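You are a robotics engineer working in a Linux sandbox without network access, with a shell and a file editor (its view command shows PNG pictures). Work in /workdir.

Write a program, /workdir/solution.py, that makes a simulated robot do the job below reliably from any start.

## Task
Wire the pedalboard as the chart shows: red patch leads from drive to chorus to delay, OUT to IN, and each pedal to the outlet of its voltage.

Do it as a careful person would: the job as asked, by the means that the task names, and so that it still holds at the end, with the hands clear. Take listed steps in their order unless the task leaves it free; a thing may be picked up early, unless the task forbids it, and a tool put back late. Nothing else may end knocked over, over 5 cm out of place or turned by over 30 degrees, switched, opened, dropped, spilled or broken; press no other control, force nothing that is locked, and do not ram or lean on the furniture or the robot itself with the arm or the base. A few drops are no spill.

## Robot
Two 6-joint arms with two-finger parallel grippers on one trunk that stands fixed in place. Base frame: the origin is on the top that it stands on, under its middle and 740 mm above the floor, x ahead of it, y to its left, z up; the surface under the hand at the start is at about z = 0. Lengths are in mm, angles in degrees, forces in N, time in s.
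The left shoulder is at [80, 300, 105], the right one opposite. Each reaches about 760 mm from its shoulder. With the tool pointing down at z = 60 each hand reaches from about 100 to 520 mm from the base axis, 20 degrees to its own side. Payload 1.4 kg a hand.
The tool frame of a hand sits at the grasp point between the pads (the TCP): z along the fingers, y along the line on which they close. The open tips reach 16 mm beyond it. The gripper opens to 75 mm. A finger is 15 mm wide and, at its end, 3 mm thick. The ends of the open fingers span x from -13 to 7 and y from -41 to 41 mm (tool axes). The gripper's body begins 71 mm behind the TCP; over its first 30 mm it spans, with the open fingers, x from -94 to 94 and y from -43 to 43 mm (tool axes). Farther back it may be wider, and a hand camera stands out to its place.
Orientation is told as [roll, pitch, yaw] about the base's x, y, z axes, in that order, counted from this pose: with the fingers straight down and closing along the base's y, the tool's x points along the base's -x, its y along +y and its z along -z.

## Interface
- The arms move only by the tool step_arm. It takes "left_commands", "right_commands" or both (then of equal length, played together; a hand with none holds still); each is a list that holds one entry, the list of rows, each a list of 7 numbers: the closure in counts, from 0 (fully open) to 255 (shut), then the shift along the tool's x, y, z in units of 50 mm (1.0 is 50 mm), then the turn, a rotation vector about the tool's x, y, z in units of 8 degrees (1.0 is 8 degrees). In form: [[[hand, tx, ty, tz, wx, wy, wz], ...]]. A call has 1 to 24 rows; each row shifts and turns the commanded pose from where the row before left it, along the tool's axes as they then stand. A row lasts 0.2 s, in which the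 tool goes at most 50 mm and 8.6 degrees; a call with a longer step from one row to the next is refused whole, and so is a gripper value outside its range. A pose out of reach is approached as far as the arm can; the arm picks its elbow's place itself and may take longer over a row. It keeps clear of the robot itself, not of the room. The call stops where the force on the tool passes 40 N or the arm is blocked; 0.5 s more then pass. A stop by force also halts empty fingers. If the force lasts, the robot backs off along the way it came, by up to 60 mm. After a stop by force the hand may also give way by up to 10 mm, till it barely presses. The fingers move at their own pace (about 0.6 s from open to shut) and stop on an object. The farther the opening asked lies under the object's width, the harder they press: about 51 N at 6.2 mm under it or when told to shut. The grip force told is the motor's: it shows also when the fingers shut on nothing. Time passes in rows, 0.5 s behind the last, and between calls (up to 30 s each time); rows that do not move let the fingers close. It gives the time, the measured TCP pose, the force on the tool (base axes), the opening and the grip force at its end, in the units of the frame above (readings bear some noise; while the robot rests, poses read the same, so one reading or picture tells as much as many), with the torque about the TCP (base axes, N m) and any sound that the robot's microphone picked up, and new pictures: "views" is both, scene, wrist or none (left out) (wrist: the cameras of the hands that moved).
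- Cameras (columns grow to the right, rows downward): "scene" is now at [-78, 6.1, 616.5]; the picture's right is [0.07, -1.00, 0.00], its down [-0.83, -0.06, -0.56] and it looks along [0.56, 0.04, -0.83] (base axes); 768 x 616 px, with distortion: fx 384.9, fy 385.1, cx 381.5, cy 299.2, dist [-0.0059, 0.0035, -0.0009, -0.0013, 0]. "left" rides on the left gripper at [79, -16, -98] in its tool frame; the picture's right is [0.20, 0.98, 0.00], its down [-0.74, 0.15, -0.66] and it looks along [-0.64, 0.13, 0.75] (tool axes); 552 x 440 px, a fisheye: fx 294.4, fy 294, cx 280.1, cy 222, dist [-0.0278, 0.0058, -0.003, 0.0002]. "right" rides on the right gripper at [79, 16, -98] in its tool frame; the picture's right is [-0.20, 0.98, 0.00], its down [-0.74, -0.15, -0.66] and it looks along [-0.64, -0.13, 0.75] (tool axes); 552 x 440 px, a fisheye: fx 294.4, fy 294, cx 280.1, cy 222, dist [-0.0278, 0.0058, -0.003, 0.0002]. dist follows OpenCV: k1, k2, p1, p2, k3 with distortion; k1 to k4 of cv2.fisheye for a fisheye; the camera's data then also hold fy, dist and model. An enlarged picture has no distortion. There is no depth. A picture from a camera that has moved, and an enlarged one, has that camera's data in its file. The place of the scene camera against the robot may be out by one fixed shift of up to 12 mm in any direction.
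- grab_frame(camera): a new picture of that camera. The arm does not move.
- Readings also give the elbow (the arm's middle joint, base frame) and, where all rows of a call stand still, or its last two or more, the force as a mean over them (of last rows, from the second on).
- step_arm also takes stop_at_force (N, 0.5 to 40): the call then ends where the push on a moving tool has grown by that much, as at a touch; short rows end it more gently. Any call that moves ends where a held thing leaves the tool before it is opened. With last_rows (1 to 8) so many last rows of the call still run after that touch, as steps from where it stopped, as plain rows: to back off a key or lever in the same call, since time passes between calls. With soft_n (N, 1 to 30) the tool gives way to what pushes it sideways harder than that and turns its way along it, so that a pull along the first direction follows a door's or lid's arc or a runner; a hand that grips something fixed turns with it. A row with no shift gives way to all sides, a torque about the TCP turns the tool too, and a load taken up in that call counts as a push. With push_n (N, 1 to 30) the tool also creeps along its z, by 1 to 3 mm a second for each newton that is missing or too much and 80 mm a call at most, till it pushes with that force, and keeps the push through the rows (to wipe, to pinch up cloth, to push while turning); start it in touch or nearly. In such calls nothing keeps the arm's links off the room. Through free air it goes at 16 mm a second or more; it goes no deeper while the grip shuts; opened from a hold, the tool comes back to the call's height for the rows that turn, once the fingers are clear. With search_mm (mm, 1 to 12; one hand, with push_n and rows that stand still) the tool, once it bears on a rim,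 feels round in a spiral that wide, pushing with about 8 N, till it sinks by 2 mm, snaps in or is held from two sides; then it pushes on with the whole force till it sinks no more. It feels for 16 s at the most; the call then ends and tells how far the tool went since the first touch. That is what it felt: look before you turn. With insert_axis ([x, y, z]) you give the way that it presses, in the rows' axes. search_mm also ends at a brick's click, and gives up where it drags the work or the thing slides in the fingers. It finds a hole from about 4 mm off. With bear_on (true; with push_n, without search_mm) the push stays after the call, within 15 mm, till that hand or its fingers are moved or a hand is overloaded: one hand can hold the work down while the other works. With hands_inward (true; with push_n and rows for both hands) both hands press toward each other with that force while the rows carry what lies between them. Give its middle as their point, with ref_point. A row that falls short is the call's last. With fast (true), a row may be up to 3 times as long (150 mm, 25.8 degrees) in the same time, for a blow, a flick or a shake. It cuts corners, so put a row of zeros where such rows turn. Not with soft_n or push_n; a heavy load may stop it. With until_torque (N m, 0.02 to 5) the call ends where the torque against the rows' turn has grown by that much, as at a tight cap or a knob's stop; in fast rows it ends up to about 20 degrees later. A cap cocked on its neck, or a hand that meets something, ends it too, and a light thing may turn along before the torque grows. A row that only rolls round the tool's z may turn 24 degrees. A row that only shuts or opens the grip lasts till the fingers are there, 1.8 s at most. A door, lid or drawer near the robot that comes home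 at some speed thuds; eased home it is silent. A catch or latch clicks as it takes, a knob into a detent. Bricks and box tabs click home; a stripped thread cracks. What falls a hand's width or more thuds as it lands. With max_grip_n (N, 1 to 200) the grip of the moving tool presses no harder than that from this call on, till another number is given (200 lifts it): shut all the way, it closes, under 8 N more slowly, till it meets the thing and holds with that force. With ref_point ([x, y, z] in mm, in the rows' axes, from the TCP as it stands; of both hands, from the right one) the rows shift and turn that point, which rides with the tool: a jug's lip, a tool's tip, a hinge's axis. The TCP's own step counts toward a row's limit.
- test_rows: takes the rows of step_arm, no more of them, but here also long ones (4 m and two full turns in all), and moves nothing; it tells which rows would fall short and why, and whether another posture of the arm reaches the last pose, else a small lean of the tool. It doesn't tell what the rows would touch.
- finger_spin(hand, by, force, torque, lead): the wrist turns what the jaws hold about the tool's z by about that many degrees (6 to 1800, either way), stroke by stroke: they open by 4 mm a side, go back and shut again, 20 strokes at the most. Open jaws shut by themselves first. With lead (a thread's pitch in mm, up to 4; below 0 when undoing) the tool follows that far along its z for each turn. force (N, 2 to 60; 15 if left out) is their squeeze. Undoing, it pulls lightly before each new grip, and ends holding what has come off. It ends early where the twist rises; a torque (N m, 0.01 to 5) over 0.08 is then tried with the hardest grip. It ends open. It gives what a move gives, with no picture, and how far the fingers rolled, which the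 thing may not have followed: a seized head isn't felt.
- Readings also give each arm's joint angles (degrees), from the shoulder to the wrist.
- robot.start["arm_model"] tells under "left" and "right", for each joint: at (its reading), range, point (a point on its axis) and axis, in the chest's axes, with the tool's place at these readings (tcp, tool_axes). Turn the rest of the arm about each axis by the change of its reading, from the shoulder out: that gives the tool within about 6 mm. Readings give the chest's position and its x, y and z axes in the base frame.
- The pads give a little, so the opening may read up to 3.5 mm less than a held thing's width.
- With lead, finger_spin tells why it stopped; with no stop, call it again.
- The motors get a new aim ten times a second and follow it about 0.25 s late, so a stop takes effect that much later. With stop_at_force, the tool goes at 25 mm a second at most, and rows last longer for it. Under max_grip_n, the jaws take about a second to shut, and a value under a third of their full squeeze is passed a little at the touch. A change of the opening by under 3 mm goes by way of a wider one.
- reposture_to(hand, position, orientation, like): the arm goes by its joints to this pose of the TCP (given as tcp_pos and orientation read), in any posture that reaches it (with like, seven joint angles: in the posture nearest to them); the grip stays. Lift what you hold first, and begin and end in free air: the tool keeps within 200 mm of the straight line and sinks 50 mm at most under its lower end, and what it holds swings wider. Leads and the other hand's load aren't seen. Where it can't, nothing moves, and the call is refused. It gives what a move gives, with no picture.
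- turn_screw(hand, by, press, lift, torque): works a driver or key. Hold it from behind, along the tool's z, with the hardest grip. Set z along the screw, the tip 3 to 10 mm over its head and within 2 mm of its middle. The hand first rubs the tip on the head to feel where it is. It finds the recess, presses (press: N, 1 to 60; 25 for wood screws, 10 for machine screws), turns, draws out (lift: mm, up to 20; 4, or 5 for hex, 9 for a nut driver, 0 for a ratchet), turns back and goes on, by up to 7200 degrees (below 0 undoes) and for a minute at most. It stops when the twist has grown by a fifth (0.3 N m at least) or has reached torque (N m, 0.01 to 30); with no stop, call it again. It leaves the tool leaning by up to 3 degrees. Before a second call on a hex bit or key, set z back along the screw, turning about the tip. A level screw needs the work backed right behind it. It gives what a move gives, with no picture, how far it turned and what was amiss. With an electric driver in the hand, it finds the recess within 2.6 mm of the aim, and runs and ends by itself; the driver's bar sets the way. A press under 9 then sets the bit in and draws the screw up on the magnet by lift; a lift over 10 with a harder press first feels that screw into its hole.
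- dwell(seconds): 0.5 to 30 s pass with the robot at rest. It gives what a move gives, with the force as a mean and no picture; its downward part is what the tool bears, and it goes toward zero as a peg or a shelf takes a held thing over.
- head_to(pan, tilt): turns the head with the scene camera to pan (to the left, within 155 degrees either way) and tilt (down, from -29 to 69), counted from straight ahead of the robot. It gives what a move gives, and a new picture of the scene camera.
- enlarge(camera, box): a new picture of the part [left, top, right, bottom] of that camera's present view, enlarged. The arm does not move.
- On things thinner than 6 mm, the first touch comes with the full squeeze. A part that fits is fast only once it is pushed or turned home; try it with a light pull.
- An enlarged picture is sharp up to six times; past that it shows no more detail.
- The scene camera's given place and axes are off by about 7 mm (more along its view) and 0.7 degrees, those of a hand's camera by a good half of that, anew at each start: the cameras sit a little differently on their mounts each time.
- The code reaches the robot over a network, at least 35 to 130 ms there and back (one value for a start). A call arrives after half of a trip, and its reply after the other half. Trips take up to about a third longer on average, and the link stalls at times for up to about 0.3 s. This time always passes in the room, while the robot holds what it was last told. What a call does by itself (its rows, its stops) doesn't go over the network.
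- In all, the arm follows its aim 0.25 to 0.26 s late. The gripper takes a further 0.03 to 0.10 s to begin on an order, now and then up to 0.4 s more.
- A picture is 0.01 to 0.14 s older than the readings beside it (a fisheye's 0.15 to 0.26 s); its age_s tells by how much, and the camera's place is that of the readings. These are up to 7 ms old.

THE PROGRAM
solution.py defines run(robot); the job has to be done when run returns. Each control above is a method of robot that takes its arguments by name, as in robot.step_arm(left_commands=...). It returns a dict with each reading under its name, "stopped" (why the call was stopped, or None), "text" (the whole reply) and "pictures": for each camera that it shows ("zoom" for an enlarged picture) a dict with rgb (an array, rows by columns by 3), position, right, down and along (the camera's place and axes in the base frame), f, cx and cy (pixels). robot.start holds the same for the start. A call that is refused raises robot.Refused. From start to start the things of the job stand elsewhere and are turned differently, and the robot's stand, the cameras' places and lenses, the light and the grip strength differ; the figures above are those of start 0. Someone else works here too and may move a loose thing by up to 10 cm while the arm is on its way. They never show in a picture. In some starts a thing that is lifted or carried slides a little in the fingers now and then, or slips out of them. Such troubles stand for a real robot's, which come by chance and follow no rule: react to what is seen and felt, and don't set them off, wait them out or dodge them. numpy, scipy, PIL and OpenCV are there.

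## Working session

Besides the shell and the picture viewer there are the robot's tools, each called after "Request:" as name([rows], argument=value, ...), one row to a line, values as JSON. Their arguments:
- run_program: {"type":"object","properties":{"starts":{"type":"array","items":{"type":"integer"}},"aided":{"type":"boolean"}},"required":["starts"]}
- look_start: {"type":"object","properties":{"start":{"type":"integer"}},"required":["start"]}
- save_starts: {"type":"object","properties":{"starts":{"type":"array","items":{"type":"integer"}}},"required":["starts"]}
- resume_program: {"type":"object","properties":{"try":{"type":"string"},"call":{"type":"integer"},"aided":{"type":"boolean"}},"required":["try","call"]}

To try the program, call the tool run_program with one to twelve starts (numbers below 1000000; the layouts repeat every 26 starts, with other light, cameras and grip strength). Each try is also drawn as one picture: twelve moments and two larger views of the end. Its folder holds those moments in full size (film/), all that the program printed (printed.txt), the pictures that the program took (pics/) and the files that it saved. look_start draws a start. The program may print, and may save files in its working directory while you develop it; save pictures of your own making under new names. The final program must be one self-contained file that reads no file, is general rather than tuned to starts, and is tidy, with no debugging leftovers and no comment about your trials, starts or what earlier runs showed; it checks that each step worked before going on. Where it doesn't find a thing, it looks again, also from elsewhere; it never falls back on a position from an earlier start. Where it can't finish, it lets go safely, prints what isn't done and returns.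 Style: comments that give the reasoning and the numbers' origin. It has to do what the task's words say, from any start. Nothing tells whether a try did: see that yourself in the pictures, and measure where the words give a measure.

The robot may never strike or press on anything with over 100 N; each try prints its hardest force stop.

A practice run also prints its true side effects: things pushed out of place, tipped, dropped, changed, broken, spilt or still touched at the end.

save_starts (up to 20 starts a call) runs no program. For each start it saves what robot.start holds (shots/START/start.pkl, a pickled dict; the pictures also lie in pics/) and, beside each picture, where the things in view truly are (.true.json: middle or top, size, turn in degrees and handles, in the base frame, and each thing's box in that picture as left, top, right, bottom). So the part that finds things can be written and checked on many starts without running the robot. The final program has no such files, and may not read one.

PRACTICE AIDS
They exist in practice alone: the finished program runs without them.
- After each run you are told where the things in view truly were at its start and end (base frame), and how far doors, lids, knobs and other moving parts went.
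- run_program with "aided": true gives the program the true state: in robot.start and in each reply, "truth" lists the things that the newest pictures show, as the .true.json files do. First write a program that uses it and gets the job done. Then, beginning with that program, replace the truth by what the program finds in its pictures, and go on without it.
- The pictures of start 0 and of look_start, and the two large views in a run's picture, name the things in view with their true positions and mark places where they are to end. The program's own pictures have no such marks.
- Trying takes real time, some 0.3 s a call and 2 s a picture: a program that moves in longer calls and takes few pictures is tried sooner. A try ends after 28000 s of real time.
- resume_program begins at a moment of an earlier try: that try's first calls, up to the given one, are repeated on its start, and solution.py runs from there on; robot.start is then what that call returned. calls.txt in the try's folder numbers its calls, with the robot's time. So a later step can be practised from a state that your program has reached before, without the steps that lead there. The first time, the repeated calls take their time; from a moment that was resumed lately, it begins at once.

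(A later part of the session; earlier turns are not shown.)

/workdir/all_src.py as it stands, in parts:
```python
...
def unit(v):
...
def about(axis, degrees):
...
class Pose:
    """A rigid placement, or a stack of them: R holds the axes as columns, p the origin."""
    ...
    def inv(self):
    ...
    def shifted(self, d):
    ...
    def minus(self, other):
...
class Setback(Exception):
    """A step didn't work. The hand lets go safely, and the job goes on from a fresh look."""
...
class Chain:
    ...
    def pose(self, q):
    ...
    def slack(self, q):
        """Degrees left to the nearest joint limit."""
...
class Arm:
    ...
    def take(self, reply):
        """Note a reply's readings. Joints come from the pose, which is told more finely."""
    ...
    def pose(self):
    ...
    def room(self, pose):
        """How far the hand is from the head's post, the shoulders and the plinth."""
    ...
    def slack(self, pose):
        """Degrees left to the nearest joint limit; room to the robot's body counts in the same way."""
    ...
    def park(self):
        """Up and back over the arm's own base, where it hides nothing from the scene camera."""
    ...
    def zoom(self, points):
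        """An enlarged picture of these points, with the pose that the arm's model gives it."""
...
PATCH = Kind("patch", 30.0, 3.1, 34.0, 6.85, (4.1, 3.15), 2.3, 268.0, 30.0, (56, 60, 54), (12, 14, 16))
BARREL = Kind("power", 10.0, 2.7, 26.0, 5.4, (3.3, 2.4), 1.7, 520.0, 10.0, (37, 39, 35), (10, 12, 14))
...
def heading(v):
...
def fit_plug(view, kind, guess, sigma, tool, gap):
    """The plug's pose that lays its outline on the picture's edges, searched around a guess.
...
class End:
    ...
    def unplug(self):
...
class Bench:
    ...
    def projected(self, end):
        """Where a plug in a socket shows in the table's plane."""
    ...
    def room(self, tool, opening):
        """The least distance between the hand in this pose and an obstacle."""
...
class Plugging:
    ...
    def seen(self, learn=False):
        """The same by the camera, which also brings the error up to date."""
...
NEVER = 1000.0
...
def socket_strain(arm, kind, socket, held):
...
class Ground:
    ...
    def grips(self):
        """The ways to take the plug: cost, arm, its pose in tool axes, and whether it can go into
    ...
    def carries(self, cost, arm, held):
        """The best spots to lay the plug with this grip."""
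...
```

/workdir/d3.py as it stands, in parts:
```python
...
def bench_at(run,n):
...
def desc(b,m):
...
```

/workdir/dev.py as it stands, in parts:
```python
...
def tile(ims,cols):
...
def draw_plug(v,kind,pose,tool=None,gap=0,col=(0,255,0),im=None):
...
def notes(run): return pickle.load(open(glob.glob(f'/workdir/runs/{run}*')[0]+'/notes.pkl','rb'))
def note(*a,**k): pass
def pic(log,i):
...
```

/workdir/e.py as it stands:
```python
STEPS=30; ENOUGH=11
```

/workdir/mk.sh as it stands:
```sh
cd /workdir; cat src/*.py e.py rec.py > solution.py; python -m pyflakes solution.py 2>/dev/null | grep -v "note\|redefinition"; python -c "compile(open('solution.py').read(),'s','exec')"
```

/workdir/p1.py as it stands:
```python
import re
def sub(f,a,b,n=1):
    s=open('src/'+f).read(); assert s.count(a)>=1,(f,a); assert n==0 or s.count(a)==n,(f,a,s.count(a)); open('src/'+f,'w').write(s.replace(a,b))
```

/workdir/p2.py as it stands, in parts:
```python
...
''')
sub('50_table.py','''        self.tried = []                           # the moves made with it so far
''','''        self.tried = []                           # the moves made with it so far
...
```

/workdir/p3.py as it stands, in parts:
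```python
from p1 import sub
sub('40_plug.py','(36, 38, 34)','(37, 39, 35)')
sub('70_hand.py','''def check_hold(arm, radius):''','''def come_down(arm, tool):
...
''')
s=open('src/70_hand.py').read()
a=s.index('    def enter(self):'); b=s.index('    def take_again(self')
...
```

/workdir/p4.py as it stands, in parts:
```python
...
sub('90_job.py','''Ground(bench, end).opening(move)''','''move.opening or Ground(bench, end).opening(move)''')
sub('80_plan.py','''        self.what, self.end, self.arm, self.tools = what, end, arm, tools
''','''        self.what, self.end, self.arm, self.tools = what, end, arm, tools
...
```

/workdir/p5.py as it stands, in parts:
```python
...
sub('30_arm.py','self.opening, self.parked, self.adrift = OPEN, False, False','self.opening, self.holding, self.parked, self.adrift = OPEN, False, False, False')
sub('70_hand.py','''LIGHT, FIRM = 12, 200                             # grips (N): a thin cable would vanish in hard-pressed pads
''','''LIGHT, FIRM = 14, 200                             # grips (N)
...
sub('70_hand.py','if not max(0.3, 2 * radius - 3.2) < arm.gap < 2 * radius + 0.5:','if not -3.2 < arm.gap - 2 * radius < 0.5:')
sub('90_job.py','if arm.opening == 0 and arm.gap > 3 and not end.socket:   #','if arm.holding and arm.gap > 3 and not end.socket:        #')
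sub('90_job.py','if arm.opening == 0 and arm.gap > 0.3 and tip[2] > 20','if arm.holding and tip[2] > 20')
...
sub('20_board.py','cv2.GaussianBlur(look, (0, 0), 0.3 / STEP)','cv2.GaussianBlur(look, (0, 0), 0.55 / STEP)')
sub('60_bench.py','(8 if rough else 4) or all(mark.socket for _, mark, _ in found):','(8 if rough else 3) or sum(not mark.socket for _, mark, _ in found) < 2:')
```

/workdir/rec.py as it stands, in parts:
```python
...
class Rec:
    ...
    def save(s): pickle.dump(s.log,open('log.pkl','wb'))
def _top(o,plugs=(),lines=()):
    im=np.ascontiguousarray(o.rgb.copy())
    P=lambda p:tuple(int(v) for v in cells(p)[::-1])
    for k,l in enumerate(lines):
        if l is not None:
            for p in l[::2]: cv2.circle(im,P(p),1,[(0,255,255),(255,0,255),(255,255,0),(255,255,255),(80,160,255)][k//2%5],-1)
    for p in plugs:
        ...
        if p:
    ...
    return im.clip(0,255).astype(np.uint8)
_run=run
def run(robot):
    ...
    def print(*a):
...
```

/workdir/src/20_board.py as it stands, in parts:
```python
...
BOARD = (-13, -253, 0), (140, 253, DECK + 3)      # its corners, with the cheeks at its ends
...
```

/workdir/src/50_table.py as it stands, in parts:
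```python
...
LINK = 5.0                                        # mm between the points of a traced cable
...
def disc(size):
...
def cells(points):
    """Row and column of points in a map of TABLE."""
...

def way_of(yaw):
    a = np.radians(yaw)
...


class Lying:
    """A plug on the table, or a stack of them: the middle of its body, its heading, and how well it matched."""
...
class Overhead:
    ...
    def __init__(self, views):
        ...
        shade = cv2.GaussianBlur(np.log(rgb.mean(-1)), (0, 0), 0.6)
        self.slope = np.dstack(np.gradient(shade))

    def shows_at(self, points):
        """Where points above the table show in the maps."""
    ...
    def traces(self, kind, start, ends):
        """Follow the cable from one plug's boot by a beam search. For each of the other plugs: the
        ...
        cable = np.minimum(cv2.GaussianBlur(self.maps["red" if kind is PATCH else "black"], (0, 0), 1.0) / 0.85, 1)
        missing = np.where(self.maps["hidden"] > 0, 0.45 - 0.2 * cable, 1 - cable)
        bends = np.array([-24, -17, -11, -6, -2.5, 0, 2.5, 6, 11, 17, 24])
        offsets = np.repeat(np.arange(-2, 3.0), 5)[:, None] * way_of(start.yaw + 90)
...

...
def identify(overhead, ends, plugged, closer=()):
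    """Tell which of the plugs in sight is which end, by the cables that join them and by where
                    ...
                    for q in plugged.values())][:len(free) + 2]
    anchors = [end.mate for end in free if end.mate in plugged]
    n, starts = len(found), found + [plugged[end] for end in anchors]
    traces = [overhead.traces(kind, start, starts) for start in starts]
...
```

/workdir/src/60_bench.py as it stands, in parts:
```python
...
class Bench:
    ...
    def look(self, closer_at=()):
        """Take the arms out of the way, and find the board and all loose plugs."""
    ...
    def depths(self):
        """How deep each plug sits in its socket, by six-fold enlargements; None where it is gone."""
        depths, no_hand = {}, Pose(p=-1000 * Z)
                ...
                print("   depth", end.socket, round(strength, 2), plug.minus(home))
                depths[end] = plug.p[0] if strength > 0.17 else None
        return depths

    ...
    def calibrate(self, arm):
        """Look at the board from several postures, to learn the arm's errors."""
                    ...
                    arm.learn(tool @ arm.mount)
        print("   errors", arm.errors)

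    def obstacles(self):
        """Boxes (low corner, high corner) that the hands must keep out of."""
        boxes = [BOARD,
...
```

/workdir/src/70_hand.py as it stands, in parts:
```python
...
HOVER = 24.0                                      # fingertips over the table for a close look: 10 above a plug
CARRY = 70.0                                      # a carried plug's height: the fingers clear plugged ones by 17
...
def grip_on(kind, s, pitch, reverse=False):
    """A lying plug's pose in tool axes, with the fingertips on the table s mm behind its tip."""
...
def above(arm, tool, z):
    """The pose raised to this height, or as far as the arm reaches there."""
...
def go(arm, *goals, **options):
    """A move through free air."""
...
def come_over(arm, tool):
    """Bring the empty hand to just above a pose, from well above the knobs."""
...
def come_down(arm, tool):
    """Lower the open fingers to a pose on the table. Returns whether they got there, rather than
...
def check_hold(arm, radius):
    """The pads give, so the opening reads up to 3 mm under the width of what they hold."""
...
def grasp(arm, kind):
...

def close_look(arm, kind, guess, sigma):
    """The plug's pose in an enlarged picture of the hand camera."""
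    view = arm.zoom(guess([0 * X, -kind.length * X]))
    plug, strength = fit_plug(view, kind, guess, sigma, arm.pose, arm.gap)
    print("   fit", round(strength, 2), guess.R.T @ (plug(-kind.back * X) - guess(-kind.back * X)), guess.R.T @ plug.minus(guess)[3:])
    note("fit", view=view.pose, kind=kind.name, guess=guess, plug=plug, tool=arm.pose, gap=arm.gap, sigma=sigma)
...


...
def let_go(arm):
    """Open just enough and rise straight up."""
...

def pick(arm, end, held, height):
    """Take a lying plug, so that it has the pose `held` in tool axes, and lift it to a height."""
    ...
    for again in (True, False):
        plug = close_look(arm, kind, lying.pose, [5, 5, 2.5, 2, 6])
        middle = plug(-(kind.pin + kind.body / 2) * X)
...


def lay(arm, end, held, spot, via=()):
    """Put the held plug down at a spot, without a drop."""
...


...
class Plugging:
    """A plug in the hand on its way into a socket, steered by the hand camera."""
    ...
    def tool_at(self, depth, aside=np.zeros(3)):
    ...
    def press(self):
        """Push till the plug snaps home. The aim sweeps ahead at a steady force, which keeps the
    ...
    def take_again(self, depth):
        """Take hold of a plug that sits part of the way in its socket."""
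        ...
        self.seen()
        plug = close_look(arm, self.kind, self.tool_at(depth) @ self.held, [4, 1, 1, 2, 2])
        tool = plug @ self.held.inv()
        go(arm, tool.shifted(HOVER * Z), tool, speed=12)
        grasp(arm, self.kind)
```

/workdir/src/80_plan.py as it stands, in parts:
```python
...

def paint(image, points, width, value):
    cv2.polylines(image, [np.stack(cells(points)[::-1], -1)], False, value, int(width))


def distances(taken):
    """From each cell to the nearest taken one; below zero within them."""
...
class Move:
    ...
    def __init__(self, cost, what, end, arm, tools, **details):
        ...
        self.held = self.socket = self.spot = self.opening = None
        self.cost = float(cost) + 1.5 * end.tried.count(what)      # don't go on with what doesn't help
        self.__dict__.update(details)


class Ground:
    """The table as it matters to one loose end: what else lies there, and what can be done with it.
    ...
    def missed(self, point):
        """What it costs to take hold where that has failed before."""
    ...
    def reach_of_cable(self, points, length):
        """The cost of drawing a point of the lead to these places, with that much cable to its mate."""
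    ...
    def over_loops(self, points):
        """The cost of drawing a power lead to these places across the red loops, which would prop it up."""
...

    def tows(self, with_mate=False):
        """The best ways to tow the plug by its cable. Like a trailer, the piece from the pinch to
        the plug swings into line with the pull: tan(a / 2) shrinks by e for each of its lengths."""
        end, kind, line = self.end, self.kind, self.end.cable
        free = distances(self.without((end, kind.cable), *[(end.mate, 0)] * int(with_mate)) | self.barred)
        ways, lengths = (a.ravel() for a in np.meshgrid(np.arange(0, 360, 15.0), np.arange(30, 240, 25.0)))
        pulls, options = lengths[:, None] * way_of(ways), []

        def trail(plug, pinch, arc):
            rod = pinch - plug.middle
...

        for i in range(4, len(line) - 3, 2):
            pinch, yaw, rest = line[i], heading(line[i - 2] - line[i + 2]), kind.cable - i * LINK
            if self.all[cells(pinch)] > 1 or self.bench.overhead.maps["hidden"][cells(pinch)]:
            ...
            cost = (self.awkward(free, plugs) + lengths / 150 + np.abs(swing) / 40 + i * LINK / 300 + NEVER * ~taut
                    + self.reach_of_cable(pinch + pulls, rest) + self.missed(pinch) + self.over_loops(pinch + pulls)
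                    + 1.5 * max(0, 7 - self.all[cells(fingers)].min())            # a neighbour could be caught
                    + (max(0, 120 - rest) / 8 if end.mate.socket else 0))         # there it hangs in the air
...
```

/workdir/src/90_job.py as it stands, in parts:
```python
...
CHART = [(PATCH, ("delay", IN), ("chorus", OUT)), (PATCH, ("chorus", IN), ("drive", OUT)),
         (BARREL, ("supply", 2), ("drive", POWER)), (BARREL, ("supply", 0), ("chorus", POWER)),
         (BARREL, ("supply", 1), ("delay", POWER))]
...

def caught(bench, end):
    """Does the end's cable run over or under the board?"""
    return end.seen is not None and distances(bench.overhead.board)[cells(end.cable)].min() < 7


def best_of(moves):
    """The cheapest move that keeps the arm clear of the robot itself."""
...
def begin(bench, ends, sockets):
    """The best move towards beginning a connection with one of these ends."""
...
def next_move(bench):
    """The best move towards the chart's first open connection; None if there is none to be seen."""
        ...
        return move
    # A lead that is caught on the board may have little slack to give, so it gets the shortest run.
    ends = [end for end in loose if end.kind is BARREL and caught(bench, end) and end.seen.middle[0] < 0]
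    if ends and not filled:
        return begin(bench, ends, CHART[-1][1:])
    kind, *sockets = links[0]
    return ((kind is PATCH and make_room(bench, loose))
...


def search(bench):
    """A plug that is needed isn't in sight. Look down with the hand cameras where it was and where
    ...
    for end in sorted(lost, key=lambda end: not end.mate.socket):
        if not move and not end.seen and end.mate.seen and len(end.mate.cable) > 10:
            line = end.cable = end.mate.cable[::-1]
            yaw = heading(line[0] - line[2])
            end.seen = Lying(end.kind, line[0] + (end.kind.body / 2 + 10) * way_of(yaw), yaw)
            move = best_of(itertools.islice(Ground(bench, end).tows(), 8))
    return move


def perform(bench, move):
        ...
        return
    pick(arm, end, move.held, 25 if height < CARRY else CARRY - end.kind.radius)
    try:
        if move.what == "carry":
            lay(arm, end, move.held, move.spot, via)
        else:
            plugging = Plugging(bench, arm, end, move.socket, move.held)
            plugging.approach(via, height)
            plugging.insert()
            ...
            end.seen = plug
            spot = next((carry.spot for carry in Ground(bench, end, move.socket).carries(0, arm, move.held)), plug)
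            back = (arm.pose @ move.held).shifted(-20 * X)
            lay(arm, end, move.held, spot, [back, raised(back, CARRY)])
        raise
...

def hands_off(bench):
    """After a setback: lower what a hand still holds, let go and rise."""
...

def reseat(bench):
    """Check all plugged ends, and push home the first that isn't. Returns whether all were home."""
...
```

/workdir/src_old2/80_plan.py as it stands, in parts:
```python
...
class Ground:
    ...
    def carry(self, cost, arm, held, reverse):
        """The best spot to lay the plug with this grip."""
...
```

```bash
cd /workdir && cat > p6.py <<'E'
from p1 import sub
sub('50_table.py','''        self.slope = np.dstack(np.gradient(shade))
''','''        self.slope = np.dstack(np.gradient(shade))
        self.claimed = np.zeros_like(bare)        # cables that are accounted for
''')
sub('50_table.py','''        missing = np.where(self.maps["hidden"] > 0, 0.45 - 0.2 * cable, 1 - cable)
''','''        missing = np.where(self.maps["hidden"] > 0, 0.45 - 0.2 * cable, np.maximum(1 - cable, 0.25 * self.claimed))
''')
sub('50_table.py','''def way_of(''','''def paint(image, points, width, value):
    cv2.polylines(image, [np.stack(cells(points)[::-1], -1)], False, value, int(width))


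def way_of(''')
sub('80_plan.py','''def paint(image, points, width, value):
    cv2.polylines(image, [np.stack(cells(points)[::-1], -1)], False, value, int(width))


''','')
sub('50_table.py','''    anchors = [end.mate for end in free if end.mate in plugged]
''','''    for end in ends[::2]:                         # the cables of finished connections lead to no loose plug
        if end in plugged and end.mate in plugged:
            cost, line = overhead.traces(kind, plugged[end], [plugged[end.mate]])[0]
            print("   claim", round(cost, 1))
            if cost < 30:
                paint(overhead.claimed, line, 4, 1)
    anchors = [end.mate for end in free if end.mate in plugged]
''')
E
python p6.py && cat > t38.py <<'E'
from d3 import *
exec(open('rec.py').read().split('def _top')[1].split('_run=run')[0].join(['def _top','']))
ims=[]
for a in sys.argv[1:]:
    run,_,calls=a.partition(':')
    for c in map(int,calls.split(',')):
        n=[i for w,i,k in notes(run.replace('/','_start')) if w=='look' and i<=c][-1]
        b=bench_at(run,n); es=b.ends[4:]
        identify(b.overhead,es,{e:b.projected(e) for e in es if e.socket})
        o=b.overhead; o.rgb=o.rgb+np.array([0,0,160])*cv2.erode(o.claimed,disc(3))[...,None]
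        im=_top(o,[None if e.socket else e.seen for e in b.ends],[e.cable if not(e.socket and e.mate.socket) else None for e in b.ends])[220:610,200:760].copy()
        cv2.putText(im,f'{run}:{n}',(5,20),0,.7,(255,255,255),2); ims.append(im)
save(tile(ims,3))
E
python t38.py 020/117:383,398,458,486,511,537 020/123:390,458,483
```

```text
   claim 7.4
   claim 6.3
   claim 7.4
   claim 6.6
   claim 6.5
   claim 5.8
   claim 2620.0
   claim 5.8
   claim 262.0
   claim 5.7
   claim 1274.4
   claim 7.1
   claim 134.4
   claim 8.2
   claim 9.8
   claim 8.6
   claim 9.7
```

View /workdir/v/a.png

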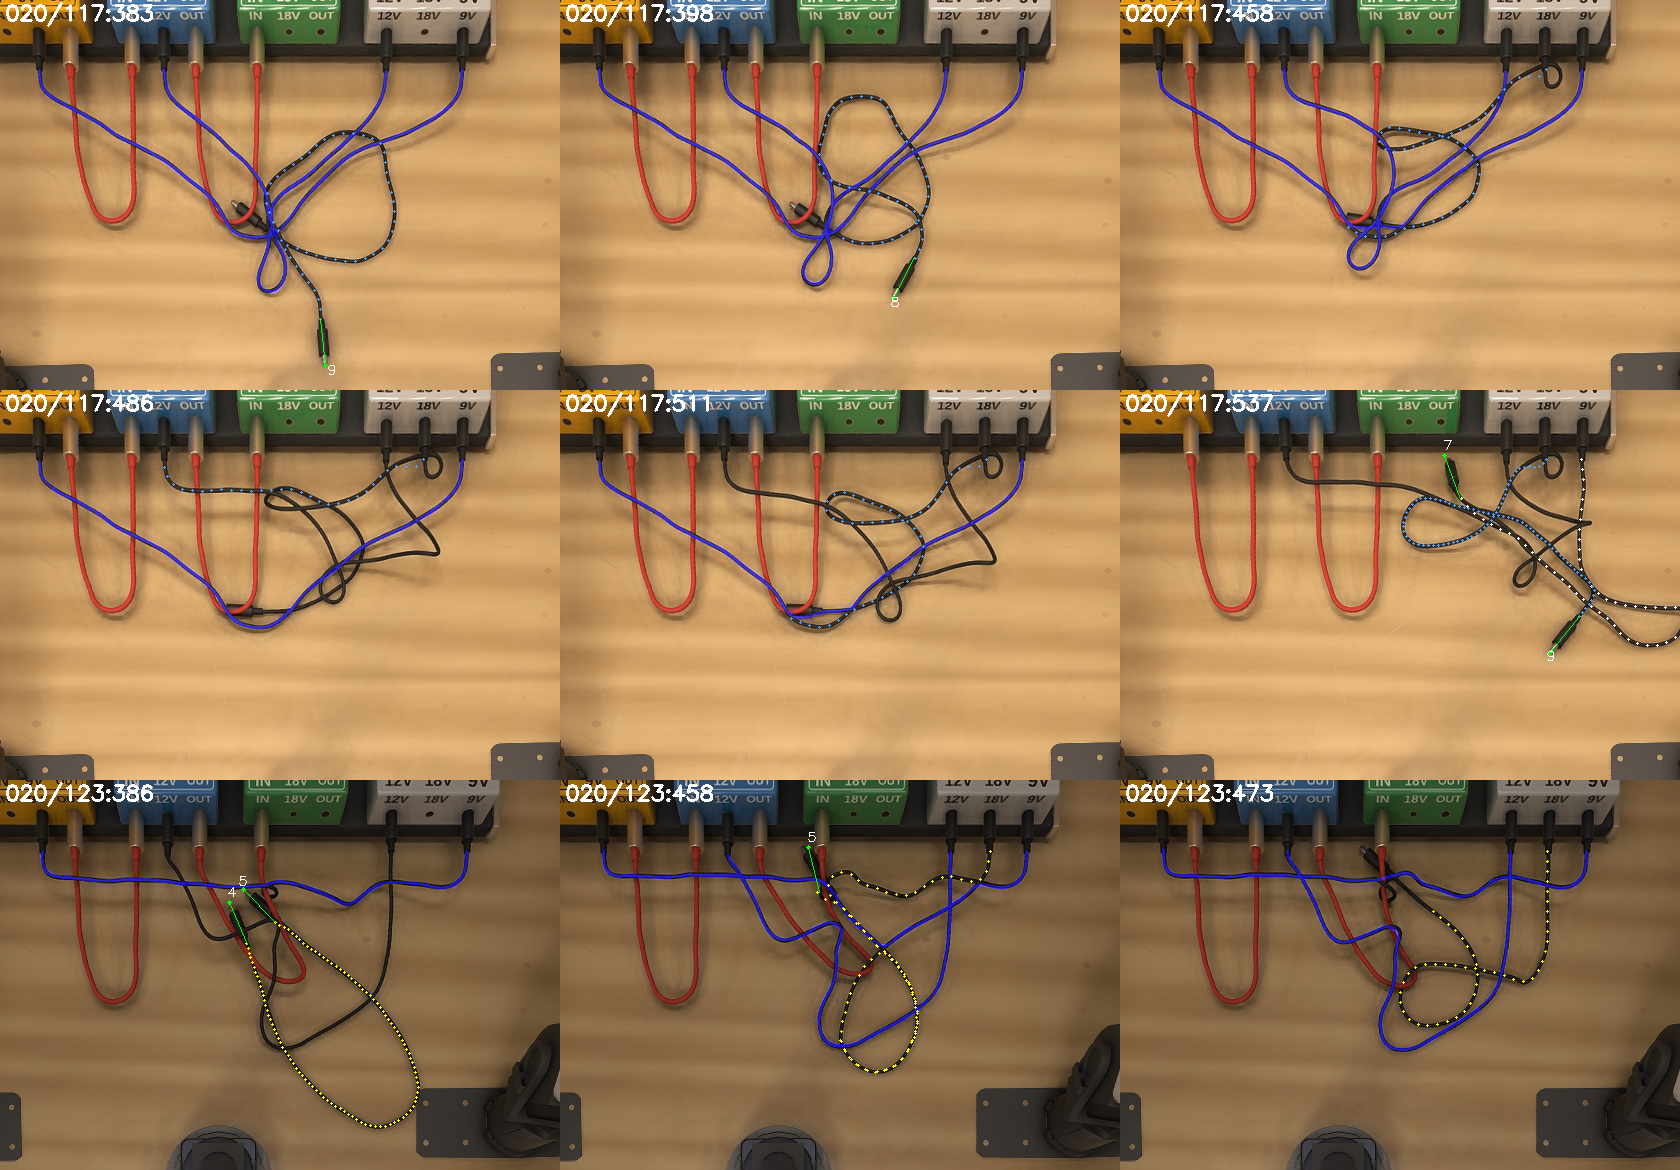

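```bash
cd /workdir && cat > p7.py <<'E'
from p1 import sub
sub('50_table.py','''            print("   claim", round(cost, 1))
            if cost < 30:''','''            if cost < 20:''')
# --- trust along a traced cable
sub('80_plan.py','''    def tows(self, with_mate=False):''','''    def doubts(self, line):
        """For each point of a traced cable: at how many points before it another cable runs so
        close that the trace could have changed over to it."""
        aside = unit(np.gradient(line, axis=0)) @ [[0, 1], [-1, 0]]
        offsets = np.array([-3.5, -2, 2, 3.5]) + 2 * self.kind.cable_radius * np.array([-1, -1, 1, 1])
        return np.cumsum((self.all[cells(line + offsets[:, None, None] * aside)] < 0).any(0))

    def tows(self, with_mate=False, length=None):''')
sub('80_plan.py','''        the plug swings into line with the pull: tan(a / 2) shrinks by e for each of its lengths."""
        end, kind, line = self.end, self.kind, self.end.cable
''','''        the plug swings into line with the pull: tan(a / 2) shrinks by e for each of its lengths.
        length: how much cable there is to the other plug, if not all of it."""
        end, kind, line = self.end, self.kind, self.end.cable
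        if len(line) < 8:
            return
        doubts = 0.25 * self.doubts(line) + 6 * self.bench.overhead.claimed[cells(line)]
''')
sub('80_plan.py','heading(line[i - 2] - line[i + 2]), kind.cable - i * LINK','heading(line[i - 2] - line[i + 2]), (length or kind.cable) - i * LINK')
sub('80_plan.py','''                    + self.reach_of_cable(pinch + pulls, rest) + self.missed(pinch) + self.over_loops(pinch + pulls)
''','''                    + self.reach_of_cable(pinch + pulls, rest) + self.missed(pinch) + self.over_loops(pinch + pulls) + doubts[i]
''')
sub('80_plan.py','self.cost = float(cost) + 1.5 * end.tried.count(what)      #','self.cost = float(cost) + 2.0 * end.tried.count(what)      #')
sub('90_job.py','''        if not move and not end.seen and end.mate.seen and len(end.mate.cable) > 10:
            line = end.cable = end.mate.cable[::-1]
            yaw = heading(line[0] - line[2])
            end.seen = Lying(end.kind, line[0] + (end.kind.body / 2 + 10) * way_of(yaw), yaw)
            move = best_of(itertools.islice(Ground(bench, end).tows(), 8))
''','''        if not move and not end.seen and end.mate.seen and len(end.mate.cable) > 10:
            # Act as if the plug lay where the trace from the other end becomes unsure.
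            sure = (Ground(bench, end).doubts(end.mate.cable) < 20).sum()
            line = end.cable = end.mate.cable[:max(sure, 36)][::-1]
            yaw = heading(line[0] - line[2])
            end.seen = Lying(end.kind, line[0] + (end.kind.body / 2 + 10) * way_of(yaw), yaw)
            move = best_of(itertools.islice(Ground(bench, end).tows(length=len(line) * LINK), 8))
''')
# --- policy
sub('90_job.py','''def caught(bench, end):
    """Does the end's cable run over or under the board?"""
    return end.seen is not None and distances(bench.overhead.board)[cells(end.cable)].min() < 7
''','''def urgency(bench, end):
    """How much speaks for giving this end's lead to the delay before all else. That run is the
    shortest, as suits a lead caught on the board, and it passes to the right of the red loops."""
    if end.kind is PATCH or not end.seen or end.seen.middle[0] > 0:
        return 0
    caught = (distances(bench.overhead.board)[cells(end.cable)] < -5).sum() > 3
    return 20 * caught + np.clip((end.seen.middle[1] + 48) / 12, 0, 15)
''')
sub('90_job.py','''    # A lead that is caught on the board may have little slack to give, so it gets the shortest run.
    ends = [end for end in loose if end.kind is BARREL and caught(bench, end) and end.seen.middle[0] < 0]
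    if ends and not filled:
        return begin(bench, ends, CHART[-1][1:])
''','''    end = max(loose, key=lambda end: urgency(bench, end))
    if urgency(bench, end) > 0 and not filled:
        move = begin(bench, [end] + [end.mate] * bool(end.mate.seen), CHART[-1][1:])
        if move:
            return move
''')
E
python p7.py && sh mk.sh && cat t35.py | head -30; cat d2.py
```

```text
from dev import *
import collections
for d in sorted(glob.glob(f'runs/{sys.argv[1]}*')):
    run=d[5:]; log=loadlog(run); R=collections.defaultdict(list)
    for w,n,k in notes(run):
        if w=='fit' and k['sigma'][1]<1:
            g,p,t=Pose(*k['guess']),Pose(*k['plug']),Pose(*k['tool']); kind=PATCH if k['kind']=='patch' else BARREL
            c=(t.inv()@p)(-(kind.back-4)*X); R[log[n][1]['camera']].append(c)
    print(run,{h:(len(v),np.median(v,0).round(1).tolist(),np.std(v,0).round(1).tolist()) for h,v in R.items()})
from dev import *
def scene_of(run):
    log=loadlog(run); pic=lambda i,c: V(log[i][2]['pictures'][c])
    s=pic(3,'scene'); B=find_board(s); s.pose=B.inv()@s.told; coarse_register(s,[12]*3+[.8]*3)
    zs=[pic(i,'zoom') for i in (4,5,6)]
    for z in zs: z.pose=s.pose
    register(zs[:2],HOLES,[10]*3+[.5]*3,(8,3)); s.pose=zs[2].pose=zs[0].pose
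    return s,zs
def mosaic(views,step=1.0,z=3):
    g=grid([-40,-90,z],-Y,-X,440,300,step); out=np.full(g.shape,np.nan,np.float32)
    for v in views[::-1]:
        im=v.sample(g); ok=~np.isnan(im[...,0]); out[ok]=im[ok]
    return out
def show_top(o,plugs=(),lines=(),crop=None,mask=False):
    im=np.ascontiguousarray(o.rgb.copy())
    if mask: im=np.ascontiguousarray(np.dstack([255*o.maps['red'],255*o.maps['black'],160*o.maps['hidden']]))
    P=lambda p:tuple(int(v) for v in cells(p)[::-1])
    for k,l in enumerate(lines):
        if l is not None:
            for p in l: cv2.circle(im,P(p),1,[(0,255,255),(255,0,255),(255,255,0),(255,255,255),(80,160,255)][k%5],-1)
    for p in plugs:
        cv2.line(im,P(p.at(0.)),P(p.at(p.kind.length)),(0,255,0),1); cv2.circle(im,P(p.at(0.)),2,(0,255,0),-1)
    im=np.ascontiguousarray(im[::-1,::-1])
    for p in plugs:
        c=P(p.at(-8.)); cv2.putText(im,'%.2f'%p.score,(im.shape[1]-c[0],im.shape[0]-c[1]),0,.4,(255,255,255),1)
    return im
```

```bash
cd /workdir && grep -h " depth " runs/020*/out.txt runs/019*/out.txt | sed 's/[][(),]/ /g' | python -c "
import sys,numpy as np
R=[l.split() for l in sys.stdin]
for nm,f in (('patch',lambda r:r[3]!=\"'supply'\" and r[4]!='1'),('power',lambda r:r[3]==\"'supply'\" or r[4]=='1')):
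    a=np.array([[float(r[5]),float(r[6])] for r in R if f(r)])
    print(nm,len(a),'strength',np.percentile(a[:,0],[0,5,25,50,100]),'dx',np.percentile(a[:,1],[0,2,5,25,50,75,95,98,100]))
print([(r[3:7]) for r in R if abs(float(r[6]))>1.6 or float(r[5])<.22])
"
```

```text
patch 88 strength [0.28 0.29 0.31 0.33 0.36] dx [-1.7   -1.326 -1.    -0.725 -0.6   -0.4   -0.2   -0.2    0.1  ]
power 126 strength [0.19   0.1975 0.37   0.39   0.5   ] dx [-8.   -8.   -7.45 -0.5  -0.2  -0.    0.4   0.5   8.  ]
[["'chorus'", '2', '0.29', '-1.7'], ["'chorus'", '1', '0.34', '-2.8'], ["'supply'", '2', '0.38', '-6.1'], ["'supply'", '2', '0.36', '-2.6'], ["'supply'", '2', '0.19', '-7.9'], ["'delay'", '1', '0.34', '-1.8'], ["'supply'", '2', '0.19', '-7.9'], ["'delay'", '1', '0.33', '-1.8'], ["'supply'", '2', '0.19', '-8.'], ["'supply'", '2', '0.19', '-8.'], ["'delay'", '1', '0.34', '-1.8'], ["'supply'", '2', '0.19', '-8.'], ["'supply'", '2', '0.19', '-8.'], ["'delay'", '1', '0.35', '-1.8'], ["'supply'", '2', '0.19', '-8.'], ["'supply'", '2', '0.37', '-1.7'], ["'supply'", '0', '0.22', '8.']]
```

```bash
cd /workdir && cat > p8.py <<'E'
from p1 import sub
sub('60_bench.py','by six-fold enlargements; None where it is gone."""','by six-fold enlargements; None where it doesn\'t show clearly."""')
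sub('60_bench.py','if strength > 0.17 else None','if strength > 0.25 else None')
sub('60_bench.py','''        print("   errors", arm.errors)
''','''        print("   errors", arm.errors)
        if len(arm.sights) < 2:
            raise Setback(f"the {arm.side} camera doesn't find the board")
''')
sub('70_hand.py','''def close_look(arm, kind, guess, sigma):
    """The plug's pose in an enlarged picture of the hand camera."""
    view = arm.zoom(guess([0 * X, -kind.length * X]))
    plug, strength = fit_plug(view, kind, guess, sigma, arm.pose, arm.gap)
''','''def close_look(arm, kind, guess, sigma, wider=None):
    """The plug's pose in an enlarged picture of the hand camera. Clear outlines score over 0.5.
    wider: the spread for a second search, as a plug that rests on cables can lie askew."""
    view = arm.zoom(guess([0 * X, -kind.length * X]))
    plug, strength = fit_plug(view, kind, guess, sigma, arm.pose, arm.gap)
    if wider and strength < 0.45:
        other, better = fit_plug(view, kind, guess, wider, arm.pose, arm.gap)
        print("   wider", round(strength, 2), round(better, 2))
        if better > max(0.4, strength + 0.08):
            plug, strength = other, better
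''')
sub('70_hand.py','[5, 5, 2.5, 2, 6])','[5, 5, 2.5, 2, 6], [8, 8, 6, 10, 16])')
s=open('src/90_job.py').read()
s=s[:s.index('def reseat(bench):')]+'''def reseat(bench, end, depth):
    """Take a plugged end again, and push it home."""
    held = grip_on(end.kind, end.kind.grips[0], 20)
    arm = min(bench.arms, key=lambda arm: socket_strain(arm, end.kind, end.socket, held))
    print("STEP reseat", end.socket, depth)
    end.tried.append("reseat")
    plugging = Plugging(bench, arm, end, end.socket, held)
    plugging.take_again(end.kind.home if depth is None else depth)
    plugging.press()
    let_go(arm)


def unseated(bench):
    """The plugged ends that don't show to be home, with their depths. The picture is good to 1.5 mm,
    so one that was heard or felt to go home gets twice that."""
    doubtful = {}
    for end, depth in bench.depths().items():
        if depth is not None and depth > end.kind.home - (3.0 if end.home else 1.5):
            end.home = True
        elif not (end.home and end.tried[-1:] == ["reseat"]):
            end.home, doubtful[end] = False, depth
    return doubtful


def advance(bench):
    """Take the job one step on from a fresh look. Returns False when no step is left to take."""
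    bench.look()
    note("look", bench=bench)
    for arm in bench.arms:
        if len(arm.sights) < 2:
            bench.calibrate(arm)
            return True
    filled = bench.filled.values()
    if len(filled) == len(bench.ends) or not all(end.home for end in filled):
        for end, depth in unseated(bench).items():
            if end.tried.count("reseat") < 3:
                reseat(bench, end, depth)
                return True
    move = len(filled) < len(bench.ends) and (next_move(bench) or search(bench))
    if move:
        perform(bench, move)
    return bool(move)


def run(robot):
    bench = Bench(robot)
    for _ in range(STEPS):
        try:
            if not advance(bench):
                break
        except (Setback, robot.Refused) as setback:
            print("SETBACK", setback)
            hands_off(bench)
    try:
        for arm in bench.arms:
            arm.park()
    except Setback as setback:
        print("Not parked:", setback)
    filled = bench.filled
    print("DONE" if len(filled) == 10 and all(end.home for end in bench.ends) else "STUCK")
    for kind, *sockets in CHART:
        if not all(socket in filled and filled[socket].home for socket in sockets):
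            print(f"Not done: the {kind.name} lead between the {sockets[0][0]} and the {sockets[1][0]}.")
'''
open('src/90_job.py','w').write(s)
sub('70_hand.py','''        plug = close_look(arm, self.kind, self.tool_at(depth) @ self.held, [4, 1, 1, 2, 2])
''','''        try:
            plug = close_look(arm, self.kind, self.tool_at(depth) @ self.held, [4, 1, 1, 2, 2])
        except Setback:
            self.end.unplug()
            raise
''')
E
python p8.py && echo 'STEPS=36' > e.py && sh mk.sh && cat > t39.py <<'E'
from dev import *
import collections
ims=[]
for d in sorted(glob.glob(f'runs/019*')+glob.glob('runs/020*')):
    run=d[5:]; log=None
    weak={int(l[1:].split()[0]) for l in open(d+'/out.txt') if '   fit ' in l and float(l.split('fit')[1].split()[0])<.45}
    for w,n,k in notes(run):
        if w=='fit' and k['sigma'][1]>4 and n in weak:
            log=log or loadlog(run); v=pic(log,n); v.pose=Pose(*k['view']); kind=PATCH if k['kind']=='patch' else BARREL
            g,t=Pose(*k['guess']),Pose(*k['tool'])
            p,s=fit_plug(v,kind,g,k['sigma'],t,k['gap']); p2,s2=fit_plug(v,kind,g,[8,8,6,10,16],t,k['gap'])
            im=draw_plug(v,kind,p,col=(255,0,0)); im=draw_plug(v,kind,p2,im=im); im=cv2.resize(255*(im.clip(0,255)/255)**.7,(390,390))
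            cv2.putText(im,f'{run[9:]}:{n} {s:.2f} {s2:.2f} z{p2(-23*X)[2]:.0f} r{np.degrees(np.arcsin(p2.R[2,0])):.0f}',(5,20),0,.6,(255,255,255),2); ims.append(im)
print(len(ims)); save(tile(ims[:20],5))
E
python t39.py
```

```text
38/workdir/all_src.py:620: RuntimeWarning: invalid value encountered in arccos
  edges.append((*(r * ring(side * np.arccos(r / (eye @ u))) - s * X), *X, 0.6))
```

View /workdir/v/a.png

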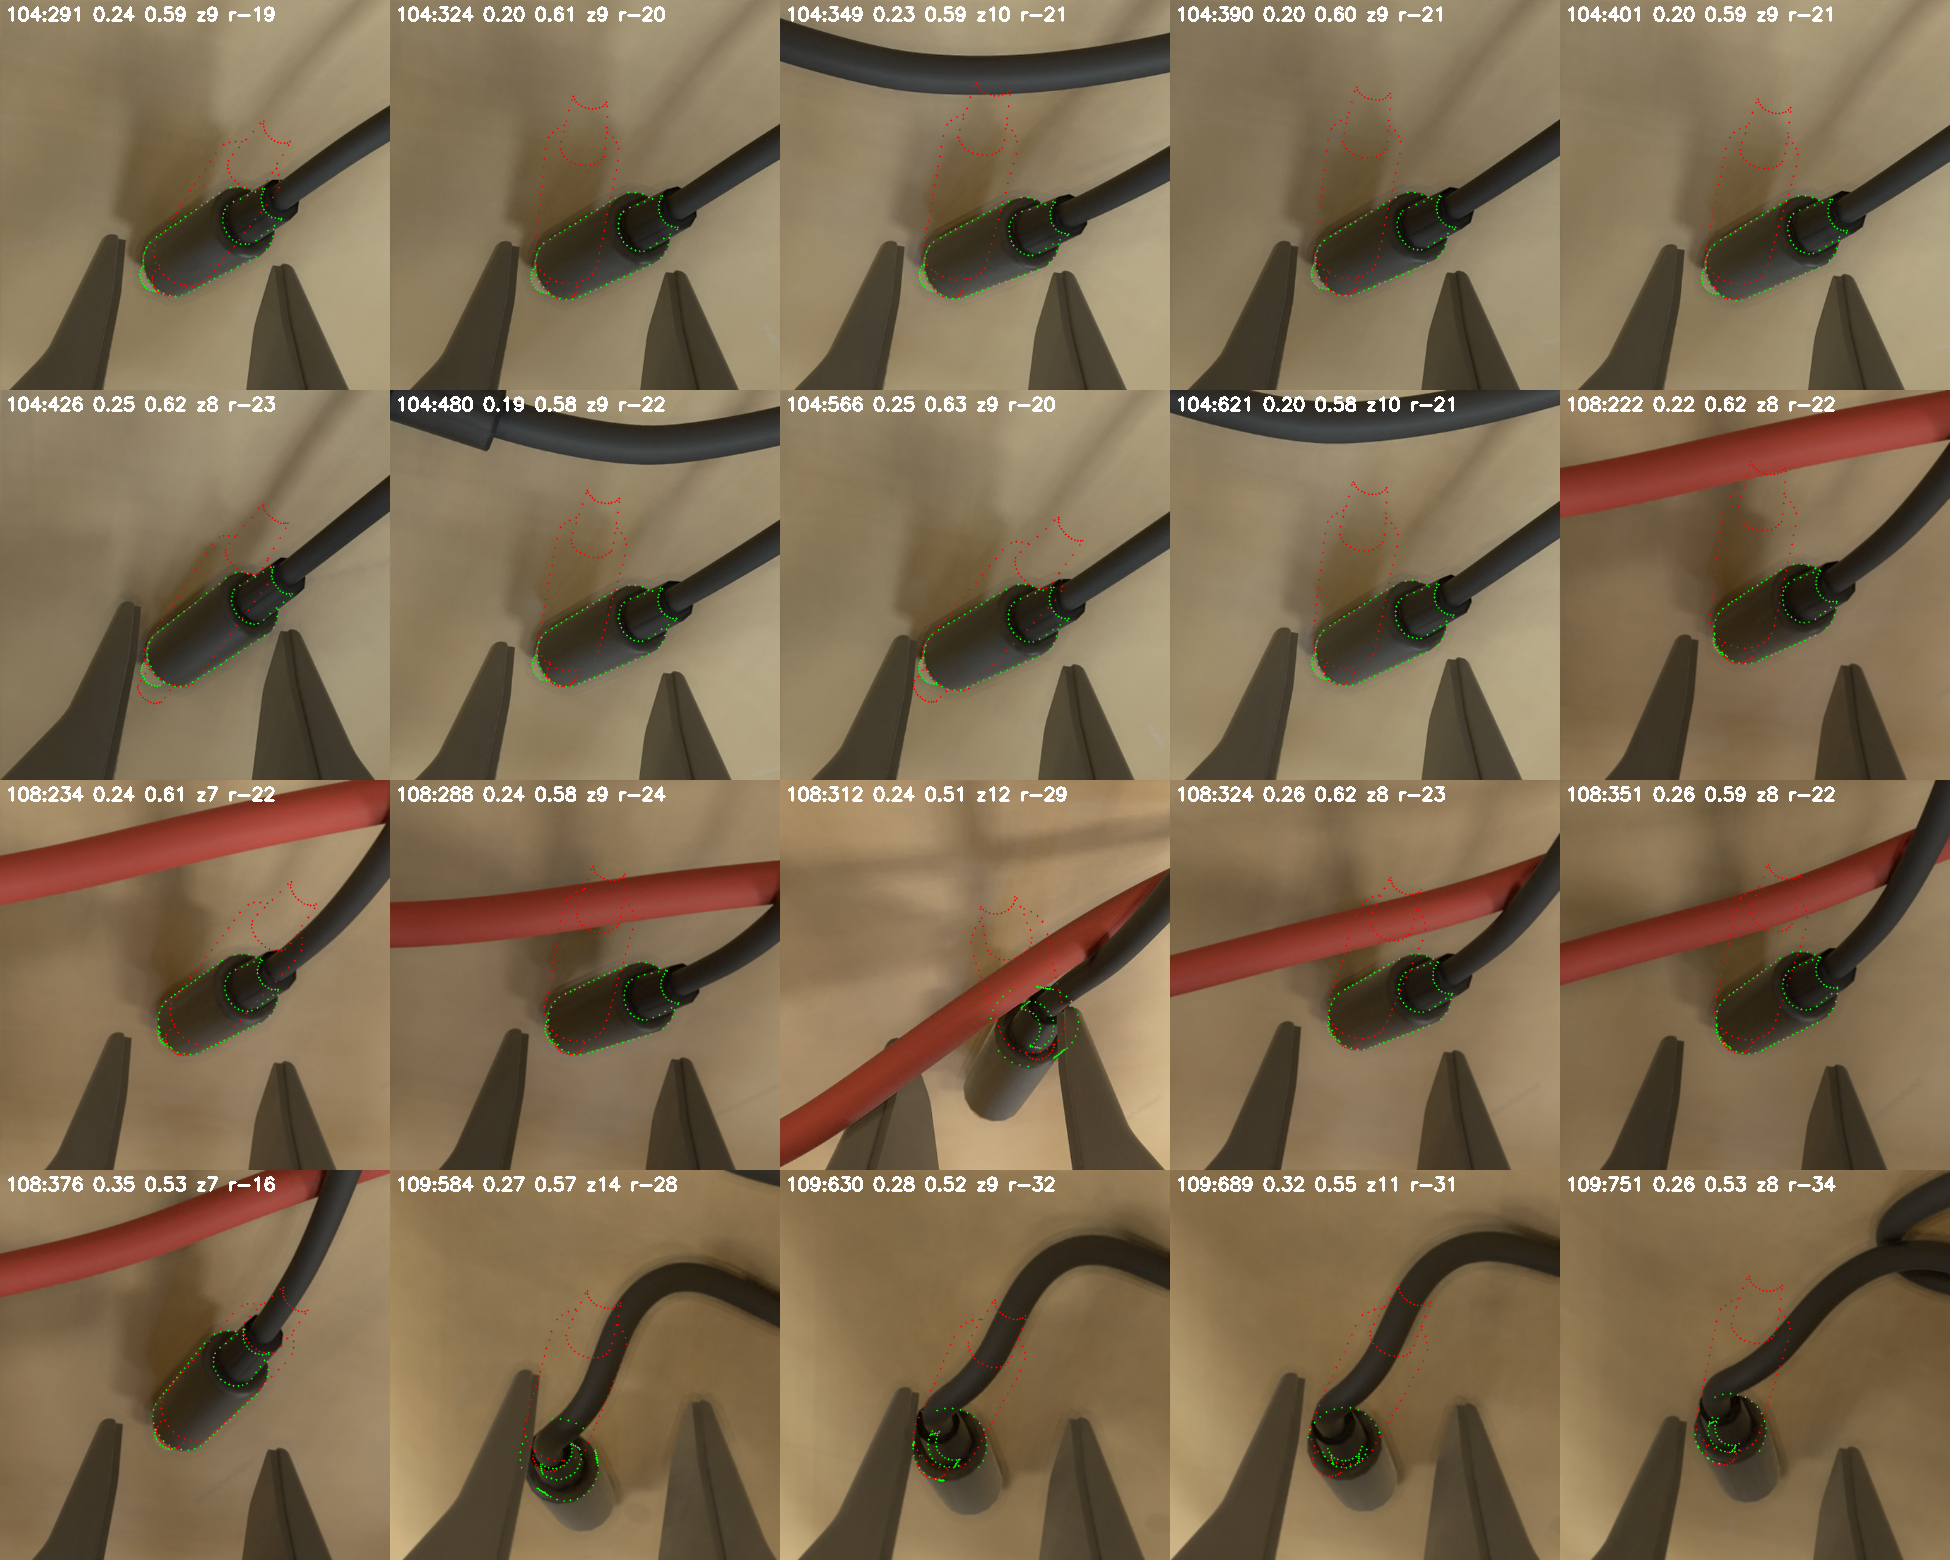

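```bash
cd /workdir && cat > p9.py <<'E'
from p1 import sub
s=open('src/70_hand.py').read()
a,b=s.index('def pick('),s.index('def lay(')
s=s[:a]+'''def tilted(kind, plug, rise):
    """A plug's pose, turned about its middle to point this many degrees upwards."""
    ahead = (kind.pin + kind.body / 2) * X
    R = about(Z, heading(plug.R[:, 0])) @ about(Y, -rise)
    return Pose(R, plug(-ahead) + R @ ahead)


def pick(bench, arm, end, held, height):
    """Take a lying plug and lift it to a height. Its cable may hold its tail up, and the hand then
    leans with it as far as it can. Returns its pose in tool axes, as near to `held` as that allows."""
    kind, plug = end.kind, end.seen.pose
    come_over(arm, plug @ held.inv())
    for again in (True, False):
        plug = close_look(arm, kind, plug, [5, 5, 2.5, 2, 6], [8, 8, 6, 10, 16])
        rise = np.degrees(np.arcsin(plug.R[2, 0]))
        rise *= abs(rise) > 7                     # less is the fit's own error
        plug = tilted(kind, plug, rise)
        tools = [tilted(kind, plug, share * rise) @ held.inv() for share in (1, 0.7, 0.4, 0)]
        tool = next((t for t in tools if arm.slack(t) > 2 and bench.room(t, arm.opening) > 1), tools[-1])
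        end.stirred = end.mate.stirred = True
        if rise:
            print("   tilted", rise, tool.minus(tools[0]))
            go(arm, tool.shifted((HOVER + 5) * Z), speed=15)
        if come_down(arm, tool) or not again:
            break
        go(arm, arm.pose.shifted(15 * Z), tool.shifted(HOVER * Z), speed=15, rest=2)
    grasp(arm, kind)
    # Near the board it may lie under the deck or a plugged plug, so draw it out low first.
    x, y, _ = plug([0 * X, -kind.length * X]).T
    out = tool.shifted([-max(0, x.max() + 48) * (np.abs(y).min() < BOARD[1][1] and x.min() < 0), 0, 5])
    go(arm, tool.shifted(3 * Z), out, above(arm, out, tool.p[2] + height), speed=22, rest=0)
    print("   gap", arm.gap)
    check_hold(arm, kind.radius)
    return tool.inv() @ plug


'''+s[b:]
open('src/70_hand.py','w').write(s)
sub('40_plug.py','np.arccos(r / (eye @ u))','np.arccos(min(r / (eye @ u), 1))')
sub('90_job.py','''    pick(arm, end, move.held, 25 if height < CARRY else CARRY - end.kind.radius)
    try:
        if move.what == "carry":
            lay(arm, end, move.held, move.spot, via)
        else:
            plugging = Plugging(bench, arm, end, move.socket, move.held)
''','''    held = pick(bench, arm, end, move.held, 25 if height < CARRY else CARRY - end.kind.radius)
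    try:
        if move.what == "carry":
            lay(arm, end, move.held, move.spot, via)
        else:
            if socket_strain(arm, end.kind, move.socket, held) == NEVER:
                raise Setback(f"the {end.kind.name} plug sits too askew in the {arm.side} hand")
            plugging = Plugging(bench, arm, end, move.socket, held)
''')
sub('90_job.py','''            spot = next((carry.spot for carry in Ground(bench, end, move.socket).carries(0, arm, move.held)), plug)
            back = (arm.pose @ move.held).shifted(-20 * X)
''','''            spot = next((carry.spot for carry in Ground(bench, end, move.socket).carries(0, arm, move.held)), plug)
            back = (arm.pose @ move.held).shifted(-20 * X)
''')
E
python p9.py && sh mk.sh && cat > t40.py <<'E'
from d3 import *
import time
for r in sys.argv[1:]:
    run=r.replace('/','_start'); n=[i for w,i,k in notes(run) if w=='look'][0]
    b=bench_at(r,n); t=time.time()
    print(r,int(r.split('/')[1])%26,[round(float(urgency(b,e)),1) for e in b.ends[4:]],desc(b,next_move(b)),round(time.time()-t,1))
E
python t40.py 019/10{4,5,6,7,8,9} 019/11{0,1,2,3} 020/11{4,5,6,7,8,9} 020/12{0,1,2,3}
```

```text
019/104 0 [0.0, 0.0, 0.0, 0.0, 0.0, 0.0] ('plug', 2, [-79.0, 83.0], -91, 'l', 5.9, ('delay', 0), '') 0.1
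019/105 1 [0.0, 0.0, 0.0, 0.0, 1.0, 0.6] ('plug', 9, [-42.0, -41.0], 84, 'r', 1.0, ('supply', 1), '') 0.1
019/106 2 [0.0, 0.0, 0.0, 0.0, 20.5, 22.3] ('carry', 9, [-54.0, -20.0], 123, 'l', 4.9, ([-70.0, 10.0], 100), '') 0.5
019/107 3 [0.0, 0.0, 3.4, 3.3, 0.0, 0.0] ('tow', 9, [222.0, -246.0], -22, 'r', 0.0, ([117.0, -307.0], 25), ([26.0, -192.0], [-40.0, -383.0])) 0.0
019/108 4 [0.0, 0.0, 10.3, 10.0, 3.6, 2.5] ('plug', 7, [-52.0, 72.0], 84, 'r', 3.4, ('supply', 1), '') 0.1
019/109 5 [0.0, 0.0, 0.0, 0.7, 0.0, 0.0] ('plug', 6, [-32.0, -48.0], 73, 'r', 3.2, ('supply', 1), '') 0.1
019/110 6 [13.1, 12.4, 20.0, 20.0, 0.0, 0.0] ('plug', 7, [-44.0, -55.0], 101, 'r', 3.1, ('supply', 1), '') 0.1
019/111 7 [4.0, 2.8, 0.0, 0.0, 0.0, 0.0] ('plug', 4, [-181.0, 0.0], 108, 'r', 5.3, ('supply', 1), '') 0.1
019/112 8 [0.0, 0.0, 0.0, 0.0, 0.0, 0.0] ('plug', 3, [-90.0, 66.0], -84, 'l', 4.2, ('delay', 0), '') 0.1
019/113 9 [0.0, 0.0, 21.6, 20.0, 0.0, 0.0] ('carry', 6, [-47.0, -29.0], 120, 'l', 5.0, ([-70.0, 10.0], 100), '') 0.5
020/114 10 [0.0, 0.0, 0.0, 0.0, 6.0, 7.8] ('plug', 9, [-98.0, 45.0], 121, 'r', 3.9, ('supply', 1), '') 0.1
020/115 11 [0.8, 0.4, 0.0, 0.0, 2.7, 1.9] ('plug', 9, [-58.0, -25.0], 78, 'r', 1.2, ('supply', 1), '') 0.1
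020/116 12 [0.0, 0.0, 0.0, 0.0, 6.8, 8.1] ('plug', 8, [-94.0, 33.0], 84, 'r', 1.9, ('supply', 1), '') 0.1
020/117 13 [0.0, 0.0, 0.0, 0.0, 8.8, 9.9] ('plug', 8, [-85.0, 57.0], 82, 'r', 2.0, ('supply', 1), '') 0.1
020/118 14 [0.0, 0.0, 26.8, 25.9, 0.0, 0.0] ('plug', 6, [-72.0, 33.0], 104, 'r', 1.6, ('supply', 1), '') 0.1
020/119 15 [0.0, 0.0, 20.0, 20.0, 2.4, 3.5] ('plug', 7, [-63.0, -101.0], 117, 'r', 3.2, ('supply', 1), '') 0.1
020/120 16 [6.4, 7.2, 0.0, 0.0, 8.7, 9.5] ('carry', 9, [-41.0, 66.0], 103, 'l', 5.8, ([-115.0, 145.0], 100), '') 0.2
020/121 17 [6.6, 6.3, 1.1, 2.4, 0.0, 0.0] ('plug', 5, [-59.0, 28.0], 77, 'r', 1.6, ('supply', 1), '') 0.1
020/122 18 [0.0, 0.0, 3.1, 4.8, 0.0, 0.0] ('plug', 7, [-180.0, 9.0], 120, 'r', 5.3, ('supply', 1), '') 0.1
020/123 19 [10.4, 8.5, 0.0, 0.0, 3.0, 1.9] ('plug', 5, [-37.0, 55.0], 54, 'r', 1.7, ('supply', 1), '') 0.1
```

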